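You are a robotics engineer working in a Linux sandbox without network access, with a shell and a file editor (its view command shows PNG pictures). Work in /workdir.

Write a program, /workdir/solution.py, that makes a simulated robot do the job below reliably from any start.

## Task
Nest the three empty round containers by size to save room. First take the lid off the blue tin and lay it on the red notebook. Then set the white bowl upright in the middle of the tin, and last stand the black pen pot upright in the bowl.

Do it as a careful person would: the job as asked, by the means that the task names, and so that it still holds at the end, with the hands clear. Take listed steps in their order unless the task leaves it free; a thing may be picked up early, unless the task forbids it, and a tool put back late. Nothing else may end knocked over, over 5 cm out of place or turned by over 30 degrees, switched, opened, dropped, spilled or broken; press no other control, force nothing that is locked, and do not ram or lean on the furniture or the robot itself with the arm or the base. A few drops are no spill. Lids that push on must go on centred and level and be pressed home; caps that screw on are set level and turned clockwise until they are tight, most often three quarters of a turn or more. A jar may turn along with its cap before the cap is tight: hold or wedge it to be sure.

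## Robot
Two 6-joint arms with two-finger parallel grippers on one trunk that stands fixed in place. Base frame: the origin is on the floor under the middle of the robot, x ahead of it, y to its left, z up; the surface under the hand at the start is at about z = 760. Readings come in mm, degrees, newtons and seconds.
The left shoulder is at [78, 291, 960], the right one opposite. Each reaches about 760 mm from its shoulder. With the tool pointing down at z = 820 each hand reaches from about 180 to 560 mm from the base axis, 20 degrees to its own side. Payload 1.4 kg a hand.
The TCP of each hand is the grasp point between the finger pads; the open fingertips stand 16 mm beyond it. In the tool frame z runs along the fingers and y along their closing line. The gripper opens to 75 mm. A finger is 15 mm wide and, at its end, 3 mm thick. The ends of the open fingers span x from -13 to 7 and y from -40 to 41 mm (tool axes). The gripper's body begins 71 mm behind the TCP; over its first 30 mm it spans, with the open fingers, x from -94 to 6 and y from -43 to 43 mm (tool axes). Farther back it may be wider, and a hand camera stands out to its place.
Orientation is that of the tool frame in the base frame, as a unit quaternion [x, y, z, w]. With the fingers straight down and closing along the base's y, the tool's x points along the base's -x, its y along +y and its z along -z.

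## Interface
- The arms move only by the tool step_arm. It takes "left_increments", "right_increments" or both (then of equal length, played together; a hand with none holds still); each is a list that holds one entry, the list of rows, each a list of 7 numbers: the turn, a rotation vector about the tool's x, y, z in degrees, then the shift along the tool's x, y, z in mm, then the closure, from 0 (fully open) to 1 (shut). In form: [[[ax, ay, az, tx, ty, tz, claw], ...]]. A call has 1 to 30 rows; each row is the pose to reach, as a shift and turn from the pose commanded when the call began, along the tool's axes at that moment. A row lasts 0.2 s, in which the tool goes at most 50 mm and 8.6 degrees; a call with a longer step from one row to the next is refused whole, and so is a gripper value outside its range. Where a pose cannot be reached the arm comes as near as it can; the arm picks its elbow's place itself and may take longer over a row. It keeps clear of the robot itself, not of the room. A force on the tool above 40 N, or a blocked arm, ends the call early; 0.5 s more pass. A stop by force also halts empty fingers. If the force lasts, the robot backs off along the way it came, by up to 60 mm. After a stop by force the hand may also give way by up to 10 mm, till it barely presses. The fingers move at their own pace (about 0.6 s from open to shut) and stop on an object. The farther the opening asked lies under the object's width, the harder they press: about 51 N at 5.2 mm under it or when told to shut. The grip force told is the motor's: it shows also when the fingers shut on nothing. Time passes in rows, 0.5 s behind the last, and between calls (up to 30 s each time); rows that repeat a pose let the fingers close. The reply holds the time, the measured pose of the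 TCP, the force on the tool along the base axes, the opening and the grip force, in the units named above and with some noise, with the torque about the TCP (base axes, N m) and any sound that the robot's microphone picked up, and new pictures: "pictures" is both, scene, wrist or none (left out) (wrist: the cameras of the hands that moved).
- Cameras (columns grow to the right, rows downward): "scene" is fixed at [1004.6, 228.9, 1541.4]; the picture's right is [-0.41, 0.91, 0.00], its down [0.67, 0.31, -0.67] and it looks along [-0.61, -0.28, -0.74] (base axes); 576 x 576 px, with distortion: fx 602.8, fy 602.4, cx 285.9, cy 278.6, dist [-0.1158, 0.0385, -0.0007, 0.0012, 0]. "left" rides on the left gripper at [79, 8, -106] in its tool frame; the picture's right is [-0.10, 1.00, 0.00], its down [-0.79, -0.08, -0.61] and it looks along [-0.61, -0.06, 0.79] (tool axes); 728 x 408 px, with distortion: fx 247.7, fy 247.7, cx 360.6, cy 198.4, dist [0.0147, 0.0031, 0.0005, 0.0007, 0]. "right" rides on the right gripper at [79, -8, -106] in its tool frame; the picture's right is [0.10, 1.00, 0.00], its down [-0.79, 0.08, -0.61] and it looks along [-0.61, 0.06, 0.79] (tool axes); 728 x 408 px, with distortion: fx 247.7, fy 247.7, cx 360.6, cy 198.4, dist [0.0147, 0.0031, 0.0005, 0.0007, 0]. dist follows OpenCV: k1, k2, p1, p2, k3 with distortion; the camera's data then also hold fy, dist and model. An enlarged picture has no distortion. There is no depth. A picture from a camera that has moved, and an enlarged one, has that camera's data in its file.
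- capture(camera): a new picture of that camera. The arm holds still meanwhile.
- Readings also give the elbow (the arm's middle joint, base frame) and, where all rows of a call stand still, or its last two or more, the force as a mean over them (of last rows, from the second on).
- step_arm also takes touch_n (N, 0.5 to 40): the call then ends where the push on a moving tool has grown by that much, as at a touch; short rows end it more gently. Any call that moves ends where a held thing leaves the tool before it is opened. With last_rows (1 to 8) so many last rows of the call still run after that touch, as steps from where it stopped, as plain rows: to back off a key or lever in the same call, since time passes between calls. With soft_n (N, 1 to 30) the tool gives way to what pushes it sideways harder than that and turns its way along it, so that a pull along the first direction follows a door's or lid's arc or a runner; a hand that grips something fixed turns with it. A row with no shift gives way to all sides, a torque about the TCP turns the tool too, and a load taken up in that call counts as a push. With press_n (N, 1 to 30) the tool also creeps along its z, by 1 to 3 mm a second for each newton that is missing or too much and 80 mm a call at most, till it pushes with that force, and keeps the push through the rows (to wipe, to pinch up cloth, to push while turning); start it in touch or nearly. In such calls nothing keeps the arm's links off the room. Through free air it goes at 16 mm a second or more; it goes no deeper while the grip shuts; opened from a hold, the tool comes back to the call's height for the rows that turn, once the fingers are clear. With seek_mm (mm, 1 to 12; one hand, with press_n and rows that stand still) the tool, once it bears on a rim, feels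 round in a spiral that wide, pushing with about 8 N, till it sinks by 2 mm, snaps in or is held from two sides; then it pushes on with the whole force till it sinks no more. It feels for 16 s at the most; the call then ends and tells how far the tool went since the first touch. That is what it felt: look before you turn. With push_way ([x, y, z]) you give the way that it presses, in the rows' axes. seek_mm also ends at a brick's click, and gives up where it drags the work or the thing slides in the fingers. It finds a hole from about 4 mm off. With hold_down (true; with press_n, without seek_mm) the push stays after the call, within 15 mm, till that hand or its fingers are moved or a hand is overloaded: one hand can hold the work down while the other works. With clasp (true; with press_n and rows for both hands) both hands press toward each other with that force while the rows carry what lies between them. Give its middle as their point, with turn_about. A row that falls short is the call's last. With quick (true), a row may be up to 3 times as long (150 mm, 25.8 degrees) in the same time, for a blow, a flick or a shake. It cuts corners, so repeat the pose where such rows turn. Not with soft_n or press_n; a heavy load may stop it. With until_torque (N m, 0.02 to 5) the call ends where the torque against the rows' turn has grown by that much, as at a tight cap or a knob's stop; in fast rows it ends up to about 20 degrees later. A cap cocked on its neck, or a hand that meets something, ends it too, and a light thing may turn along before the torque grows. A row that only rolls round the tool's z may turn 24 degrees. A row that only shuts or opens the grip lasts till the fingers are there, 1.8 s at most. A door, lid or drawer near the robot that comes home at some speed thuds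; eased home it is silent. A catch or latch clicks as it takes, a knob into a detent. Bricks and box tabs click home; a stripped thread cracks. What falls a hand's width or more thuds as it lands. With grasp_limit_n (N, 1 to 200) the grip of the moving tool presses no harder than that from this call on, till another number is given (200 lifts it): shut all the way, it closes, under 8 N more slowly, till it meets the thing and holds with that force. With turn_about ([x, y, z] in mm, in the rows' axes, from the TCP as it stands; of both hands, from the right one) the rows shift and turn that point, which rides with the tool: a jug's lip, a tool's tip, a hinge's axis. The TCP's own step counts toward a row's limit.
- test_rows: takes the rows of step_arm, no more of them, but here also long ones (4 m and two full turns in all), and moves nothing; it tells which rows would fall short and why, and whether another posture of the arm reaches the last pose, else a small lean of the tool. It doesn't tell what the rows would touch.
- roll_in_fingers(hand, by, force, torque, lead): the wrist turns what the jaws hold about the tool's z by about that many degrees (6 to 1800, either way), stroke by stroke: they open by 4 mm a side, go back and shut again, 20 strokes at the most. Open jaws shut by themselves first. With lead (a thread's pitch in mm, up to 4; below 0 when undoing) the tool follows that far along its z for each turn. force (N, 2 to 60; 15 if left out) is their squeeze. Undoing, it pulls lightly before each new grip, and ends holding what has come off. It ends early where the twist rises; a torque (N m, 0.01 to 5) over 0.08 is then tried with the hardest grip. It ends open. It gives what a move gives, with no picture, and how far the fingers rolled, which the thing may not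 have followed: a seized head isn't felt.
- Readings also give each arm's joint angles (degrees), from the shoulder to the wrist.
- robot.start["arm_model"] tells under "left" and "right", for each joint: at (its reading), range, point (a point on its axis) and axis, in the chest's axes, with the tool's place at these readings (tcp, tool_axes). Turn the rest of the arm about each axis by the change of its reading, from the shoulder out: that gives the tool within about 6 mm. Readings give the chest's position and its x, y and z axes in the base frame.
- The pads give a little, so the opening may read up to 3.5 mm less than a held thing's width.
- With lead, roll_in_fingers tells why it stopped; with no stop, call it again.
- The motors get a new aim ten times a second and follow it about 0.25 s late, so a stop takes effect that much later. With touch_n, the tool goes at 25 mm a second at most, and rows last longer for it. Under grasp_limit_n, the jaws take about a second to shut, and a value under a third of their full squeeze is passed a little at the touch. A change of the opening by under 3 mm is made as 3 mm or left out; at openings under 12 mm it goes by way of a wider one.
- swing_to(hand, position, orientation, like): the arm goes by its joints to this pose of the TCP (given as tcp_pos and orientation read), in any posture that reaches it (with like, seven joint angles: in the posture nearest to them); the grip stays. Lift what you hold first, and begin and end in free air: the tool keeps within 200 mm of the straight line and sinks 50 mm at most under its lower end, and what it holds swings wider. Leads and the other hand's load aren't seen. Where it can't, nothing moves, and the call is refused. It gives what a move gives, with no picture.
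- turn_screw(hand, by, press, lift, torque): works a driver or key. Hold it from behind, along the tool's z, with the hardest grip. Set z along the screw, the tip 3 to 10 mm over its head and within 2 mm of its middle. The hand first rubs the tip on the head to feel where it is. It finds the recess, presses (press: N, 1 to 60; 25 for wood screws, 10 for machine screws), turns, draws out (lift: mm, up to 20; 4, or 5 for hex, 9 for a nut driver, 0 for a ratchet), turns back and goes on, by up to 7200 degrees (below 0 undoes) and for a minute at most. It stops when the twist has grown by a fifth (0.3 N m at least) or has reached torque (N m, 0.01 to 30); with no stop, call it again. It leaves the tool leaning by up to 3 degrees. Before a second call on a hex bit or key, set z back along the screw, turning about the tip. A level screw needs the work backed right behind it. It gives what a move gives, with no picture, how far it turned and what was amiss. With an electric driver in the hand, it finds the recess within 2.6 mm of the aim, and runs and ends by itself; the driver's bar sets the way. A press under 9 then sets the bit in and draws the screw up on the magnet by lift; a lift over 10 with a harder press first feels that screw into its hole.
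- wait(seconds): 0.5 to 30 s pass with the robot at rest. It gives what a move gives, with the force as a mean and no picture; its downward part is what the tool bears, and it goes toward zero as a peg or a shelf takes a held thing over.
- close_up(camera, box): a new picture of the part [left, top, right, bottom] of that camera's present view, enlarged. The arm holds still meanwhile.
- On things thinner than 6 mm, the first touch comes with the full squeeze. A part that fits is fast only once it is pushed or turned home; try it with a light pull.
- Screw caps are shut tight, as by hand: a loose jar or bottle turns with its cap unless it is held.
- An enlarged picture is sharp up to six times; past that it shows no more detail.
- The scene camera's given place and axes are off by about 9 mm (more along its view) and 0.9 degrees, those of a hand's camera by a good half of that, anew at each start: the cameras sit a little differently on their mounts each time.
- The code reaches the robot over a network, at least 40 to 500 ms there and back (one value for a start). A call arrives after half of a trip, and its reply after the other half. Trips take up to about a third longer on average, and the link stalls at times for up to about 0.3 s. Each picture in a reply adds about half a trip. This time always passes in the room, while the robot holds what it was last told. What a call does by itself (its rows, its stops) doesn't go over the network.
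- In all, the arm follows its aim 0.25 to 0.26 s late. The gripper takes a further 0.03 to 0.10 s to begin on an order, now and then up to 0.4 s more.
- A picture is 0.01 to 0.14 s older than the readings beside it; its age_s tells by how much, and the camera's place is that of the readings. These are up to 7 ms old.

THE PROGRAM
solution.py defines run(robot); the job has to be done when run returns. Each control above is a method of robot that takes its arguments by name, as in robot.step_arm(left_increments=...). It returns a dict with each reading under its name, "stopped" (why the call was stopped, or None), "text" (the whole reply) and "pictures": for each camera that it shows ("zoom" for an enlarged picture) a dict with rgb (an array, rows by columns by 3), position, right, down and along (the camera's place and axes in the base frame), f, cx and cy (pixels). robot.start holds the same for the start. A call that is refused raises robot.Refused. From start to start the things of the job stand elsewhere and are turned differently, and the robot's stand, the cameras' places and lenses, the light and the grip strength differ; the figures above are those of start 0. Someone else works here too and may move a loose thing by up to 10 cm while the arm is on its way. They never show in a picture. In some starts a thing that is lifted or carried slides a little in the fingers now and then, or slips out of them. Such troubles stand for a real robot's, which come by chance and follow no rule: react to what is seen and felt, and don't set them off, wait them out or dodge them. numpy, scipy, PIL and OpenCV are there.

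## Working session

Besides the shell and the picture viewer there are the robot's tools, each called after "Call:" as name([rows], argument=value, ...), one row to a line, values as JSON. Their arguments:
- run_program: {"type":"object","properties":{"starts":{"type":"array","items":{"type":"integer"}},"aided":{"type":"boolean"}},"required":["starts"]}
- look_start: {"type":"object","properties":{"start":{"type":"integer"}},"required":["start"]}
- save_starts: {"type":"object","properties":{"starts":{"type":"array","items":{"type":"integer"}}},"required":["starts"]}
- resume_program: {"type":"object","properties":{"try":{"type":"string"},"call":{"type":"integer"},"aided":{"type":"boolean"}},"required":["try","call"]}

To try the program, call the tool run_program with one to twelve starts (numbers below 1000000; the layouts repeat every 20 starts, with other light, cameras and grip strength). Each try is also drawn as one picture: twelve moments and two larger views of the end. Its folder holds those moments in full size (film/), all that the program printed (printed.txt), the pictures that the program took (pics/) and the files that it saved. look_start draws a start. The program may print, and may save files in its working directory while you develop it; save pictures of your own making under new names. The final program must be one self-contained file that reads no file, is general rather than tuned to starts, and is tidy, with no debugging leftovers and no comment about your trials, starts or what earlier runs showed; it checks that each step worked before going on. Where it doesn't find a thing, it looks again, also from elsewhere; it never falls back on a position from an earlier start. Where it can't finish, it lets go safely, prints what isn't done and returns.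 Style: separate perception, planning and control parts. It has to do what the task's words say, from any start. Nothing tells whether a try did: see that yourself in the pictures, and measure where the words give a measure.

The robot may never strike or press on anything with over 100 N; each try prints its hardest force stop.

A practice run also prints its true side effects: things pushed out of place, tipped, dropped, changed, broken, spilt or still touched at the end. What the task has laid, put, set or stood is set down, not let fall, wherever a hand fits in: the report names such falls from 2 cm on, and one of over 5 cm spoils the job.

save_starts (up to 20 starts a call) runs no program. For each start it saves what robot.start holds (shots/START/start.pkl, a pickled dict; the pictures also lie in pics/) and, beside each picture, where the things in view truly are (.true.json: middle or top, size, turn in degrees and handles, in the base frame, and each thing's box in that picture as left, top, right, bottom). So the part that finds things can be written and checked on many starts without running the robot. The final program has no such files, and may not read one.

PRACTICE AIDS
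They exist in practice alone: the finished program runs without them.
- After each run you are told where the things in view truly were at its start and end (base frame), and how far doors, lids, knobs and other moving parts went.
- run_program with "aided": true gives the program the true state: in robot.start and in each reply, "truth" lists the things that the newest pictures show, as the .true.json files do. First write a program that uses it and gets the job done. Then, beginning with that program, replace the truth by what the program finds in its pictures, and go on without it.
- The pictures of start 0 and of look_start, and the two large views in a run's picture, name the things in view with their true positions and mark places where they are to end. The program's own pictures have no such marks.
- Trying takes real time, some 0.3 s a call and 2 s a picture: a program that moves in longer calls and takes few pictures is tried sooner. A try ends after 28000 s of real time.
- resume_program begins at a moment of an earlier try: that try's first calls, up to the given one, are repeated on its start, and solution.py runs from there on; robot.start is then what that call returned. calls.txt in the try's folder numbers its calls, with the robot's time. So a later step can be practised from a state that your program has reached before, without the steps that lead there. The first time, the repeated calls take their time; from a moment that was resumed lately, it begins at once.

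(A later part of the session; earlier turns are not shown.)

```bash
cd /workdir; ls; wc -l src/*.py solution.py; awk 'length>120{print FILENAME":"FNR": "$0}' src/*.py
```

```text
dev
pics
runs
shots
solution.py
src
start0
   105 src/a1_head.py
    80 src/a2_things.py
   436 src/b_perc.py
   156 src/b_z_eyes.py
   107 src/c_kin.py
   241 src/d_plan.py
   152 src/e_ctrl.py
   239 src/f_job.py
  1516 solution.py
  3032 total
src/a2_things.py:60: FINGER_EDGE = np.array([(-28.3, 0.5, -13.1), (-17.8, -0.1, 0.0), (-9.1, -0.1, 9.7), (-4.7, -0.1, 14.4), (5.3, 0.0, 14.8),
src/b_perc.py:260:         change = np.linalg.solve((motion.T * weights) @ motion + stiffness, (motion.T * weights) @ found - stiffness @ drift)
src/b_perc.py:277:         maps = np.array([np.log1p(np.sqrt(np.abs(cv2.transform(cv2.merge(squares), np.array([[c * c, 2 * c * s, s * s]])))))
src/b_z_eyes.py:40:             picture = self.robot.close_up(camera="scene", box=self._scene_camera().box(around, border))["pictures"]["zoom"]
src/b_z_eyes.py:76:         if not sighting or lean(sighting.pose) > shape.most_lean + 12.0 or not has_its_colour(view, shape, sighting.pose):
src/d_plan.py:234:                 way = arm.drawn_in(moved(way, (obstacles.lift(way, balls, self.MARGIN) - ramp).max(1).clip(0.0)[:, None] * Z))
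src/f_job.py:208:         if level_distance(load.pose, goal) > (10.0 if seat in (TIN, BOWL) else 25.0) or place(load.pose)[2] > place(goal)[2] + 9.0:
src/f_job.py:224:                 if self.planner.carry(load.arm.hand, load.thing, load.hold, load.arm.pose, spot, self.poses) is not None:
```

```bash
cd /workdir; cat src/a1_head.py src/a2_things.py src/b_perc.py
```

```text
"""Nest the containers: lid onto the notebook, bowl into the tin, pen pot into the bowl.

Lengths are in mm, angles in degrees, poses are 4 x 4 matrices in the base frame.
A round thing's frame has its origin in the middle of its underside and z along its axis.
"""
from dataclasses import dataclass, field, replace

import cv2
import numpy as np
from scipy import linalg, ndimage
from scipy.spatial.transform import Rotation

TABLE_Z = 760.0
HANDS = ("left", "right")


class Setback(Exception):
    """A step did not work out; the job looks again and starts that step anew."""


# ======================================================================================
# Geometry
# ======================================================================================

X, Y, Z = np.eye(3)


def pose_of(position=(0.0, 0.0, 0.0), rotation=np.eye(3)):
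    position, rotation = np.asarray(position, float), np.asarray(rotation, float)
    pose = np.zeros(np.broadcast_shapes(position.shape[:-1], rotation.shape[:-2]) + (4, 4))
    pose[..., :3, :3], pose[..., :3, 3], pose[..., 3, 3] = rotation, position, 1.0
    return pose


def turn(axis, degrees=1.0):
    vectors = np.multiply.outer(np.asarray(degrees, float), axis)
    matrices = Rotation.from_rotvec(vectors.reshape(-1, 3), degrees=True).as_matrix()
    return pose_of(rotation=matrices.reshape(vectors.shape[:-1] + (3, 3)))


def turn_vector(pose):
    return Rotation.from_matrix(pose[..., :3, :3]).as_rotvec(degrees=True)


def inverse(pose):
    return np.linalg.inv(pose)


def place(pose):
    return pose[..., :3, 3]


def moved(pose, offset):
    return pose_of(offset) @ pose


def transform(pose, points):
    return points @ np.swapaxes(pose[..., :3, :3], -1, -2) + place(pose)[..., None, :]


def length(vectors):
    return np.linalg.norm(vectors, axis=-1)


def level_distance(first, second):
    return length((place(first) - place(second))[..., :2])


def unit(vectors):
    return vectors / np.maximum(length(vectors), 1e-9)[..., None]


def angle_between(first, second):
    return np.degrees(np.arctan2(length(np.cross(first, second)), np.sum(first * second, -1)))


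def lean(pose):
    return angle_between(pose[..., :3, 2], Z)


def aligned(pose, axis):
    """The pose turned the shortest way, about its origin, till its z lies along the axis."""
    swing = turn(unit(np.cross(pose[:3, 2], axis)), angle_between(pose[:3, 2], axis))
    return pose_of(place(pose), swing[:3, :3] @ pose[:3, :3])


def are_alike(first, second, distance, degrees):
    """Whether two poses have their origins and their z axes that close together."""
    return length(place(first) - place(second)) < distance and angle_between(first[:3, 2], second[:3, 2]) < degrees


def blend(first, last, shares):
    """Poses on the straight way between two poses."""
    shares = np.asarray(shares, float)
    rotations = first @ turn(turn_vector(inverse(first) @ last), shares)
    positions = place(first) + np.multiply.outer(shares, place(last) - place(first))
    return pose_of(positions, rotations[..., :3, :3])


def revolve(profile, count):
    """Points on the surface that a list of (radius, height) sweeps about z."""
    profile = np.asarray(profile, float)
    angles = np.linspace(0.0, 2 * np.pi, count, endpoint=False)[:, None]
    return np.stack(np.broadcast_arrays(profile[:, 0] * np.cos(angles),
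                                        profile[:, 0] * np.sin(angles), profile[:, 1]), -1)


# ======================================================================================
# The things
# ======================================================================================

@dataclass(frozen=True, eq=False)
class Thing:
    """A thing's shape. Profiles and sections are lists of (radius, height) about its z.

    wall is its shell and rim the height of its widest part. A camera sees edges around its
    solids, along both sides of its rings, at the flanks of its tubes and along its lines.
    Fallen, it may lean by up to most_lean.
    """
    name: str
    wall: tuple = ()
    rim: float = 0.0
    solids: tuple = ()
    rings: tuple = ()
    tubes: tuple = ()
    lines: tuple = ()
    colour: str = "grey"
    newtons: float = 0.0
    most_lean: float = 0.0

    def middle(self, pose):
        """The middle of the rim when the thing has that pose."""
        return place(pose) + self.rim * pose[..., :3, 2]

    def surface(self, pose, count=20):
        return transform(pose, revolve(self.wall, count).reshape(-1, 3))


def band(inner, outer, low, high):
    return (inner, low), (outer, low), (outer, high), (inner, high)


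LID_SEAT = 36.0
LID_TOP = ((80.2, 0.0), (80.2, 12.2), (79.7, 14.2), (78.3, 15.6), (76.4, 16.1))
LID_KNOB = ((6.0, 25.9), (8.8, 28.0), (9.5, 30.5), (8.8, 33.0), (7.0, 34.0))
BOWL_SIDE = ((34.0, 0.0), (51.0, 16.0), (55.0, 20.5), (58.4, 25.0), (62.1, 30.0), (65.3, 35.0), (67.9, 40.0),
             (70.1, 45.0), (71.8, 50.0), (73.1, 55.0), (74.2, 60.5), (75.0, 66.3), (74.7, 66.7))

LID = Thing("lid", ((80, 0), (80, 16), (10, 16), (10, 34), (0, 34)), 16.0,
            solids=(LID_TOP, LID_KNOB), colour="blue", newtons=0.65, most_lean=45.0)
SEATED_LID = replace(LID, solids=(((76.8, -LID_SEAT), (77.9, 1.0 - LID_SEAT)) + LID_TOP, LID_KNOB), most_lean=0.0)
TIN = Thing("tin", ((0, 0), (78, 0), (78, 50)), 50.0, solids=(((76.8, 0.0), (77.9, 1.0), (77.9, 50.0)),),
            rings=(band(77.0, 77.9, 49.5, 50.0),), colour="blue")
BOWL = Thing("bowl", ((0, 0), (34, 0), (58, 25), (70, 45), (75, 67)), 67.0,
             solids=(BOWL_SIDE,), colour="white", newtons=3.5, most_lean=60.0)
POT = Thing("pen pot", ((0, 0), (41, 0), (41, 49), (41, 97)), 94.0, tubes=((40.0, 8.0, 88.0),),
            rings=(band(38.1, 40.8, 89.9, 96.4), band(39.6, 40.9, 0.2, 5.9)), newtons=1.3, most_lean=90.0)
NOTEBOOK = Thing("notebook", ((0, 0), (125, 0)))
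NOTEBOOK_SIZE, NOTEBOOK_TOP = np.array([150.0, 210.0]), TABLE_Z + 13.0

LOOK_ALIKES = (LID, SEATED_LID, TIN, BOWL)
SEATS = {LID: NOTEBOOK, BOWL: TIN, POT: BOWL}
SEAT_HEIGHTS = {LID: 0.0, BOWL: 7.0, POT: 14.0}

FINGER_EDGE = np.array([(-28.3, 0.5, -13.1), (-17.8, -0.1, 0.0), (-9.1, -0.1, 9.7), (-4.7, -0.1, 14.4), (5.3, 0.0, 14.8),
                        (6.0, 2.6, 15.2), (5.8, 5.1, 2.8), (5.8, 7.7, -12.2), (5.8, 11.9, -22.3), (5.6, 17.6, -35.3)])
FINGER_BASE = np.array([(7.0, 0.0, -70.0), (7.0, 30.0, -70.0), (-60.0, 0.0, -50.0), (-60.0, 22.0, -50.0)])


def standing_height(shape):
    return TABLE_Z + (LID_SEAT if shape is SEATED_LID else 0.0)


def is_over_its_seat(thing, pose, poses):
    seat = SEATS.get(thing)
    return seat in poses and level_distance(pose, poses[seat]) < (85.0 if thing is LID else 45.0)


def without(poses, *things):
    return {thing: pose for thing, pose in poses.items() if thing not in things}


def both_fingers(points, opening):
    """Points of one finger, with y counted from its pad, on both fingers in the tool frame."""
    return tuple((points + opening / 2 * Y) * (1, side, 1) for side in (-1, 1))


# ======================================================================================
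# Perception
# ======================================================================================

class View:
    """A picture, its camera (moved by the correction) and what is known to stand in its way."""

    def __init__(self, picture, correction=np.eye(4)):
        self.axes = np.array([picture[name] for name in ("right", "down", "along")], float) @ correction[:3, :3].T
        self.origin = transform(correction, np.array([picture["position"]], float))[0]
        self.focal = np.array([picture["f"], picture.get("fy", picture["f"])], float)
        self.centre = np.array([picture["cx"], picture["cy"]], float)
        self.distortion = np.asarray(picture.get("dist", np.zeros(5)), float)
        self.rgb = np.asarray(picture["rgb"])[..., :3].astype(np.float32)
        self.lab = cv2.cvtColor(self.rgb / 255.0, cv2.COLOR_RGB2Lab) * np.float32([1.0, 1.5, 1.5])
        self.size = np.array(self.rgb.shape[1::-1])
        self.free = np.zeros(self.rgb.shape[:2], np.uint8)
        self.free[3:-3, 3:-3] = 1
        self.things = {}

    def flat(self, points):
        local = (points - self.origin) @ self.axes.T
        return np.clip(local[..., :2] / np.maximum(local[..., 2:], 1.0), -3.0, 3.0)

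    def project(self, points):
        x, y = np.moveaxis(self.flat(points), -1, 0)
        k1, k2, p1, p2, k3 = self.distortion
        square = x * x + y * y
        gain = 1 + square * (k1 + square * (k2 + square * k3))
        bent = np.stack([x * gain + 2 * p1 * x * y + p2 * (square + 2 * x * x),
                         y * gain + p1 * (square + 2 * y * y) + 2 * p2 * x * y], -1)
        return bent * self.focal + self.centre

    def scale(self, points):
        """Pixels to the millimetre at those points."""
        return self.focal[0] / np.maximum((points - self.origin) @ self.axes[2], 1.0)

    def cells(self, points):
        """The rows and columns at which the points appear, kept within the picture."""
        column, row = np.moveaxis(np.clip(np.rint(self.project(points)), 0, self.size - 1).astype(int), -1, 0)
        return row, column

    def sample(self, pixels):
        pixels = pixels.astype(np.float32)
        return cv2.remap(self.lab, pixels[..., 0], pixels[..., 1], cv2.INTER_LINEAR, borderMode=cv2.BORDER_REPLICATE)

    def hide_hull(self, points, border):
        hull = cv2.convexHull(np.rint(self.project(points)).astype(np.int32))
        cv2.fillConvexPoly(self.free, hull, 0)
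        cv2.polylines(self.free, [hull], True, 0, border)

    def hide_balls(self, centres, radii):
        for pixel, radius in zip(self.project(centres), radii * self.scale(centres)):
            cv2.circle(self.free, (int(pixel[0]), int(pixel[1])), int(min(radius, 2000)), 0, -1)

    def behind(self, points, profile, pose, skip, thickness):
        """Which points a round wall hides, leaving out the first skip mm of each line of sight."""
        sights = self.origin - points
        reaches = np.minimum(np.arange(skip, 240.0, 2 * thickness), length(sights)[:, None])
        local = transform(inverse(pose), points[:, None] + unit(sights)[:, None] * reaches[..., None])
        section = np.stack([length(local[..., :2]), local[..., 2]], -1)
        hidden = np.zeros(len(points), bool)
        for first, last in zip(np.array(profile[:-1], float), np.array(profile[1:], float)):
            share = np.clip((section - first) @ (last - first) / length(last - first) ** 2, 0.0, 1.0)
            hidden |= (length(section - first - share[..., None] * (last - first)) < thickness).any(1)
        return hidden

    def sees(self, points, on=None):
        """Which points, on that thing, neither the robot nor another thing hides."""
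        seen = self.free[self.cells(points)] > 0
        for thing, pose in self.things.items():
            if thing is not NOTEBOOK and (on is None or thing.name != on.name):
                sights = unit(self.origin - points)
                close = seen & (length(np.cross(thing.middle(pose) - points, sights)) < 115.0)
                seen[close] = ~self.behind(points[close], thing.wall, pose, 5.0, 2.5)
        return seen

    def noise(self, point):
        """The covariance of a fitted position and axis there: range is the least sure."""
        sight = point - self.origin
        return linalg.block_diag(0.6 ** 2 * np.eye(3) + 0.007 ** 2 * np.outer(sight, sight), 0.7 ** 2 * np.eye(3))

    def box(self, points, border):
        """The part of the picture, in its own proportions, that holds the points."""
        pixels = np.clip(self.project(points), 0, self.size - 1)
        low, high = pixels.min(0), pixels.max(0)
        share = ((high - low + 2 * border * self.scale(points.mean(0))) / self.size).max()
        half = np.clip(share, 1 / 6, 1.0) * (self.size - 1) / 2
        middle = np.clip((low + high) / 2, half, self.size - 1 - half)
        return [int(round(value)) for value in (*(middle - half), *(middle + half))]


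@dataclass
class Edges:
    """A thing's edges as one view shows them, cut into short stretches of nine points each."""
    points: np.ndarray
    normals: np.ndarray
    outer: np.ndarray

    def __getitem__(self, chosen):
        return Edges(self.points[chosen], self.normals[chosen], self.outer[chosen])

    def __len__(self):
        return len(self.points)

    @property
    def middles(self):
        return self.points[:, 4]


def solid_outline(profile, pose, view):
    points = transform(pose, revolve(profile, 120).reshape(-1, 3))
    hull = cv2.convexHull(view.flat(points).astype(np.float32) * 1000, returnPoints=False)[:, 0]
    return points[np.r_[hull, hull[0]]]


def ring_outlines(section, pose, view):
    """The two closed curves along which lines of sight graze a ring."""
    section, eye = np.asarray(section), transform(inverse(pose), view.origin[None])[0]
    points = revolve(section, 120)
    sights = section - np.c_[unit(points[:, 0, :2]) @ eye[:2], np.full(len(points), eye[2])][:, None]
    mean = sights.mean(1, keepdims=True)
    angles = np.arctan2(mean[..., 0] * sights[..., 1] - mean[..., 1] * sights[..., 0], np.sum(mean * sights, -1))
    around = np.r_[np.arange(len(points)), 0]
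    return [transform(pose, points[around, pick[around]]) for pick in (angles.argmax(1), angles.argmin(1))]


def tube_flanks(radius, low, high, pose, view):
    eye = transform(inverse(pose), view.origin[None])[0]
    if length(eye[:2]) < 1.5 * radius:
        return []
    angles = np.arctan2(eye[1], eye[0]) + np.array([-1, 1]) * np.arccos(radius / length(eye[:2]))
    return [transform(pose, np.array([(radius * np.cos(angle), radius * np.sin(angle), z) for z in (low, high)]))
            for angle in angles]


def stretches(curve, view, stretch):
    """Cut a curve into stretches of about so many pixels; the normals point outward."""
    run = np.r_[0.0, np.cumsum(length(np.diff(view.project(curve), axis=0)) + 1e-6)]
    count = int(np.clip(run[-1] / stretch + 0.5, 6 if len(curve) > 2 else 1, 110))
    at = (np.arange(count * 9) + 0.5) / (count * 9) * run[-1]
    points = np.stack([np.interp(at, run, column) for column in curve.T], -1)
    pixels = view.project(points)
    normals = unit(ndimage.uniform_filter1d(np.gradient(pixels, axis=0), 3, axis=0))[:, ::-1] * (1, -1)
    normals *= 1.0 if np.sum(normals * (pixels - pixels.mean(0))) >= 0 else -1.0
    return points.reshape(count, 9, 3), normals.reshape(count, 9, 2)


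def edges_of(thing, pose, view, stretch=16.0):
    curves = [solid_outline(profile, pose, view) for profile in thing.solids]
    for section in thing.rings:
        curves += ring_outlines(section, pose, view)[bool(thing.solids):]
    for tube in thing.tubes:
        curves += tube_flanks(*tube, pose, view)
    curves += [transform(pose, line[index:index + 2]) for line in thing.lines for index in range(len(line) - 1)]
    points, normals = zip(*(stretches(curve, view, stretch) for curve in curves))
    outer = np.arange(sum(map(len, points))) < len(points[0]) * bool(thing.solids)
    edges = Edges(np.vstack(points), np.vstack(normals), outer)
    for section in thing.rings:
        (inner, low), (outside, high) = np.min(section, 0), np.max(section, 0)
        wall = [((inner + outside) / 2, z) for z in (low, high)]
        edges = edges[~view.behind(edges.middles, wall, pose, 12.0, 1.2)]
    return edges


INWARD_CHANGE = {"white": np.array([1.0, 0.0, 0.0]), "blue": np.array([0.0, 0.0, -1.0]), "grey": np.zeros(3)}


def edge_strength(view, edges, colour, reach, blur):
    """For each stretch, how much of an edge there is at each offset along its normal."""
    step = max(0.5, blur / 2)
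    offsets = step * np.arange(-np.ceil((reach + 3 * blur) / step), np.ceil((reach + 3 * blur) / step) + 1)
    pixels = view.project(edges.points)[..., None, :] + edges.normals[..., None, :] * offsets[:, None]
    strips = view.sample(pixels.reshape(-1, len(offsets), 2)).reshape(*pixels.shape[:3], 3).mean(1)
    change = -2.5 * blur / step * ndimage.gaussian_filter1d(strips, blur / step, axis=1, order=1, mode="nearest")
    expected = INWARD_CHANGE[colour]
    agrees = np.where(edges.outer[:, None] & expected.any(), 0.55 + 0.45 * np.tanh(4 * unit(change) @ expected), 1.0)
    return offsets, np.log1p(length(change) * agrees ** 2 / 2.0)


def nudged(thing, pose, change):
    """The pose shifted, and turned about the middle of the thing's rim, by six numbers."""
    return moved(pose @ pose_of(thing.rim * Z) @ turn(change[3:]) @ pose_of(-thing.rim * Z), change[:3])


def edge_motion(view, edges, thing, pose):
    """How far, in pixels along its normal, each stretch moves with each of the six numbers."""
    here = view.project(edges.middles)
    steps = [nudged(thing, pose, 0.1 * step) @ inverse(pose) for step in np.eye(6)]
    return np.stack([10 * np.sum((view.project(transform(step, edges.middles)) - here) * edges.normals[:, 4], -1)
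                     for step in steps], -1)


def best_change(offsets, strength, motion, stiffness, drift, reach):
    """The change that lays most stretches on edges: a narrowing random search."""
    random = np.random.default_rng(0)
    rows = np.arange(len(motion))
    shape = np.linalg.cholesky(np.linalg.inv(motion.T @ motion / len(motion) / (reach / 4) ** 2 + stiffness))
    mean = best = np.zeros(motion.shape[1])
    for _ in range(6):
        trials = np.vstack([best, mean + random.standard_normal((400, len(mean))) @ shape.T])
        at = np.clip((trials @ motion.T - offsets[0]) / (offsets[1] - offsets[0]), 0, len(offsets) - 1.001)
        index = at.astype(int)
        found = strength[rows, index] * (1 - at + index) + strength[rows, index + 1] * (at - index)
        away = trials + drift
        order = np.argsort(0.01 * np.sum(away @ stiffness * away, -1) - found.mean(1))
        best, elite = trials[order[0]], trials[order[:30]]
        mean = (elite.mean(0) + best) / 2
        shape = np.linalg.cholesky(np.cov(elite.T) + 0.05 * shape @ shape.T)
    return best


def nearest_peaks(offsets, strength, reach):
    """For each stretch the offset of its strongest edge nearby, and whether that edge stands out."""
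    peak = (strength[:, 1:-1] >= strength[:, :-2]) & (strength[:, 1:-1] > strength[:, 2:])
    peak &= np.abs(offsets[1:-1]) <= reach
    index = np.argmax(np.where(peak, strength[:, 1:-1], 0.0), 1) + 1
    before, top, after = (strength[np.arange(len(index)), index + step] for step in (-1, 0, 1))
    between = (after - before) / np.maximum(4 * top - 2 * (before + after), 1e-6)
    return offsets[index] + (offsets[1] - offsets[0]) * between, peak.any(1) & (top > np.median(strength, 1) + 0.3)


@dataclass
class Sighting:
    """A fitted pose, the share of its edges in view and how well the picture bears them out."""
    pose: np.ndarray
    seen: float = 0.0
    support: float = 0.0
    score: float = 0.0
    stands: bool = False

    def __bool__(self):
        return bool(self.seen > 0.25 and self.support > 0.55 and self.score > 0.4)

    @property
    def merit(self):
        return bool(self), self.score * np.sqrt(self.seen)


def fit(view, thing, pose, expected, spread, reach=12.0):
    """Lay the thing's edges on those of the picture, starting from pose, within reach pixels.

    spread tells how far it may lie from expected: mm sideways, mm in height and degrees.
    """
    stiffness = np.diag(1.0 / np.repeat(spread, (2, 1, 3)) ** 2)
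    for window, blur in ((reach, reach / 6), (reach / 2, reach / 10), (4.0, 1.0), (3.0, 1.0)):
        every = edges_of(thing, pose, view)
        edges = every[view.sees(every.middles, thing) & view.free[view.cells(every.points)].all(1)]
        if len(edges) < 10:
            return Sighting(pose)
        offsets, strength = edge_strength(view, edges, thing.colour, max(window, 8.0), max(blur, 1.0))
        motion = edge_motion(view, edges, thing, pose)
        drift = np.r_[thing.middle(pose) - thing.middle(expected), turn_vector(inverse(expected) @ pose)]
        before, pose = pose, nudged(thing, pose, best_change(offsets, strength, motion, stiffness, drift, window))
    found, clear = nearest_peaks(offsets, strength, 2.0)
    weights = clear.astype(float)
    for _ in range(4):
        change = np.linalg.solve((motion.T * weights) @ motion + stiffness, (motion.T * weights) @ found - stiffness @ drift)
        weights = clear / (1 + ((found - motion @ change) / 0.7) ** 2)
    return Sighting(nudged(thing, before, change), len(edges) / len(every),
                    np.mean(clear & (np.abs(found - motion @ change) < 1.3)),
                    np.mean(strength[:, len(offsets) // 2] - strength.mean(1)))


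class EdgeMap:
    """Edge strength by direction, made tolerant, for trying a thing at many places at once."""

    DIRECTIONS = 12

    def __init__(self, view, tolerance):
        self.view, blur = view, max(0.7, tolerance / 2.5)
        smooth = cv2.GaussianBlur(view.lab, (0, 0), blur)
        across, down = (cv2.Sobel(smooth, cv2.CV_32F, *order, scale=blur / 8) for order in ((1, 0), (0, 1)))
        squares = [cv2.transform(a * b, np.ones((1, 3))) for a, b in ((across, across), (across, down), (down, down))]
        maps = np.array([np.log1p(np.sqrt(np.abs(cv2.transform(cv2.merge(squares), np.array([[c * c, 2 * c * s, s * s]])))))
                         for c, s in revolve([(1.0, 0.0)], 2 * self.DIRECTIONS)[:self.DIRECTIONS, 0, :2]])
        maps = np.clip(maps - np.roll(maps, self.DIRECTIONS // 2, 0), 0.0, 0.7)
        maps = [cv2.GaussianBlur(layer, (0, 0), 0.6 * tolerance) for layer in maps]
        around = (int(7 * tolerance) * 2 + 1,) * 2
        self.maps = np.array([(layer - 0.7 * cv2.blur(layer, around)) * view.free for layer in maps])

    def scores(self, thing, pose, shifts):
        """How well the thing's edges meet the picture's at each shift of the pose."""
        edges = edges_of(thing, pose, self.view, 8.0)
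        edges = edges[:: len(edges) // 120 + 1]
        angles = np.arctan2(edges.normals[:, 4, 1], edges.normals[:, 4, 0])
        layers = np.rint(angles / np.pi * self.DIRECTIONS).astype(int) % self.DIRECTIONS
        return self.maps[(layers, *self.view.cells(edges.middles + shifts[:, None]))].mean(1)


def grid(half_widths, steps):
    axes = [step * np.arange(-np.ceil(half / step), np.ceil(half / step) + 1)
            for half, step in zip(half_widths, np.broadcast_to(steps, 3))]
    return np.stack(np.meshgrid(*axes, indexing="ij"), -1).reshape(-1, 3)


def best_apart(points, scores, count, apart):
    """The indices of the best scores whose points lie apart from each other."""
    scores, chosen = scores.copy(), []
    while len(chosen) < count and np.isfinite(scores).any():
        chosen.append(int(np.argmax(scores)))
        scores[length(points - points[chosen[-1]]) < apart] = -np.inf
    return chosen


def locate(view, thing, expected, spread, tries=3):
    """Search for the thing within about three spreads of where it is expected."""
    widths, sight = np.repeat(spread[:2], (2, 1)), thing.middle(expected) - view.origin
    scale = view.scale(thing.middle(expected))
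    step = max(widths.max() / 5.0, 2.5 / scale)
    across = unit(np.cross(sight, view.axes[1]))
    frame = np.array([across, np.cross(unit(sight), across), unit(sight)])
    steps = step * np.array([1.0, 1.0, max(1.0, length(sight) / max(thing.wall)[0] / 1.5)])
    if widths.min() < widths.max() / 2:
        frame, steps = np.eye(3), np.array([step, step, 2 * step])
    shifts = grid(2.5 * length(frame * widths), steps) @ frame
    shifts = shifts[length(shifts / widths) < 3.0]
    scores = EdgeMap(view, step * scale).scores(thing, expected, shifts)
    starts = [shifts[index] for index in best_apart(shifts @ frame.T / steps, scores, tries, 2.5)]
    return max((fit(view, thing, moved(expected, shift), expected, spread, max(8.0, 2.5 * step * scale))
                for shift in starts + [np.zeros(3)]), key=lambda sighting: sighting.merit)


TABLE_MIDDLE, TABLE_REACH = np.array([520.0, 0.0, 0.0]), (360.0, 720.0, 0.0)


def has_its_colour(view, thing, pose):
    """Whether enough, or little enough, of the thing is blue: that tells its round look-alikes apart."""
    patch = np.zeros_like(view.free)
    cv2.fillConvexPoly(patch, cv2.convexHull(np.c_[view.cells(thing.surface(pose))[::-1]].astype(np.int32)), 1)
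    blueness = -view.lab[(patch & view.free) > 0][:, 2]
    if len(blueness) == 0:
        return False
    if thing.colour == "blue":
        return np.percentile(blueness, 95) > (14.0 if thing is TIN else 30.0)
    return np.percentile(blueness, 70) < 32.0


def cuts_through(shape, pose, poses):
    """Whether a shape standing there would cut through one of its look-alikes."""
    return shape in LOOK_ALIKES and any(
        14.0 < level_distance(pose, poses[other]) < 90.0 and place(poses[other])[2] < TABLE_Z + 20.0
        for other in LOOK_ALIKES if other in poses)


def stood_on(floor, view, thing, sighting, leeway):
    """The sighting slid along the line of sight onto the floor, if the thing all but stands there."""
    sight = thing.middle(sighting.pose) - view.origin
    slide = sight * (floor - place(sighting.pose)[2]) / min(sight[2], -1.0)
    if length(slide) > 18.0 * leeway or lean(sighting.pose) > 10.0:
        return sighting
    pose = moved(sighting.pose, slide)
    if lean(pose) < 3.0 * leeway:
        pose = pose_of(thing.middle(pose) - thing.rim * Z)
    return replace(sighting, pose=pose, stands=True)


def postures(thing, tilts):
    """The thing leaning by those angles every way round, with its lowest point on the table."""
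    poses = [turn(Z, heading) @ turn(X, tilt) for tilt in tilts
             for heading in np.linspace(0, 360, int(22 * np.sin(np.radians(tilt))) + 1, endpoint=False)]
    return [moved(pose, (*-thing.middle(pose)[:2], standing_height(thing) - thing.surface(pose)[:, 2].min()))
            for pose in poses]


def search_table(view, thing, attitudes, middle=TABLE_MIDDLE, reach=TABLE_REACH, count=3):
    """Poses that the picture may show: the attitudes, shifted over that part of the table."""
    edge_map = EdgeMap(view, max(2.0, 3.0 * view.scale(middle + TABLE_Z * Z)))
    tile, poses, scores = grid((60.0, 60.0, 0.0), 4.0), [], []
    for attitude in attitudes:
        for centre in grid(reach, 120.0) + middle:
            pose = moved(attitude, centre)
            if view.free[view.cells(thing.middle(pose) + tile)].any():
                tile_scores = edge_map.scores(thing, pose, tile)
                for index in best_apart(tile, tile_scores, 2, 30.0):
                    poses.append(moved(pose, tile[index]))
                    scores.append(tile_scores[index])
    poses = np.reshape(poses, (-1, 4, 4))
    best = best_apart(np.c_[thing.middle(poses), 80.0 * poses[:, :3, 2]], np.array(scores), 4 * count, 25.0)
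    return [pose for pose in poses[best] if has_its_colour(view, thing, pose)][:count]


def locate_notebook(view, expected=None):
    """The pose of the middle of the notebook's cover, from a map of what is red at its height."""
    cell = 4.0
    middle, reach = (TABLE_MIDDLE, TABLE_REACH) if expected is None else (place(expected), (260.0, 260.0, 0.0))
    points = grid(reach, cell) + (*middle[:2], NOTEBOOK_TOP)
    shape = (2 * int(np.ceil(reach[0] / cell)) + 1, -1)
    redness = np.clip((view.lab[view.cells(points)][:, 1] - np.median(view.lab[..., 1]) - 17.0) / 5.0, -1.0, 1.0)
    redness = (redness * view.sees(points)).reshape(shape).astype(np.float32)
    offsets = grid((150.0, 150.0, 0.0), cell)
    headings = turn(Z, np.arange(0.0, 180.0, 4.0))
    scores = []
    for heading in headings:
        inside = (NOTEBOOK_SIZE / 2 - np.abs(offsets @ heading[:3, :2])).min(1)
        kernel = np.clip(inside / cell + 0.5, 0.0, 1.0).reshape(int(np.sqrt(len(offsets))), -1)
        scores.append(cv2.filter2D(redness, -1, kernel / kernel.sum(), borderType=cv2.BORDER_CONSTANT).ravel())
    scores = np.array(scores)
    if expected is not None:
        scores -= 0.02 * (1.0 - np.exp(-length(points - place(expected)) / 25.0))
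    heading, index = np.unravel_index(np.argmax(scores), scores.shape)
    return moved(headings[heading], points[index]) if scores[heading, index] > 0.12 else None


def locate_held(view, thing, tool, hold):
    """Find a thing in the hand, which may have turned between the finger pads."""
    unturned = locate(view, thing, tool @ hold, (3.0, 3.0, 3.0))
    if unturned and unturned.support > 0.7:
        return unturned
    turned = max((locate(view, thing, tool @ turn(Y, angle) @ hold, (4.0, 4.0, 5.0)) for angle in (-21, -8, 8, 21)),
                 key=lambda sighting: sighting.merit)
    return unturned if unturned and turned.score < 1.2 * unturned.score else turned


def fit_fingers(view, tool, opening):
    """Where the picture shows the tool, going by the outline of its fingertips."""
    fingers = Thing("fingers", ((opening / 2, 0.0),), lines=both_fingers(FINGER_EDGE, opening))
    return locate(view, fingers, tool, (5.0, 5.0, 0.4))


def levelling(view, standing):
    """The likeliest correction of a camera that makes the things stand upright on the table."""
    along = view.axes[2]
    doubt = np.zeros((6, 6))
    doubt[:3, :3], doubt[3:, 3:] = 5.0 ** 2 * np.eye(3) + 12.0 ** 2 * np.outer(along, along), 0.6 ** 2 * np.eye(3)
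    rows, misses = [], []
    for thing, pose in standing.items():
        lever = np.radians(np.cross(thing.middle(pose) - view.origin, Z))
        tilt = np.degrees(np.cross(pose[:3, 2], Z))
        rows += [np.r_[Z, lever] / 1.5, np.r_[0, 0, 0, X] / 0.6, np.r_[0, 0, 0, Y] / 0.6]
        misses += [(standing_height(thing) + thing.rim - thing.middle(pose)[2]) / 1.5, tilt[0] / 0.6, tilt[1] / 0.6]
    rows = np.reshape(rows, (-1, 6))
    change = np.linalg.solve(rows.T @ rows + inverse(doubt), rows.T @ misses)
    return pose_of(view.origin + change[:3]) @ turn(change[3:]) @ pose_of(-view.origin)
```

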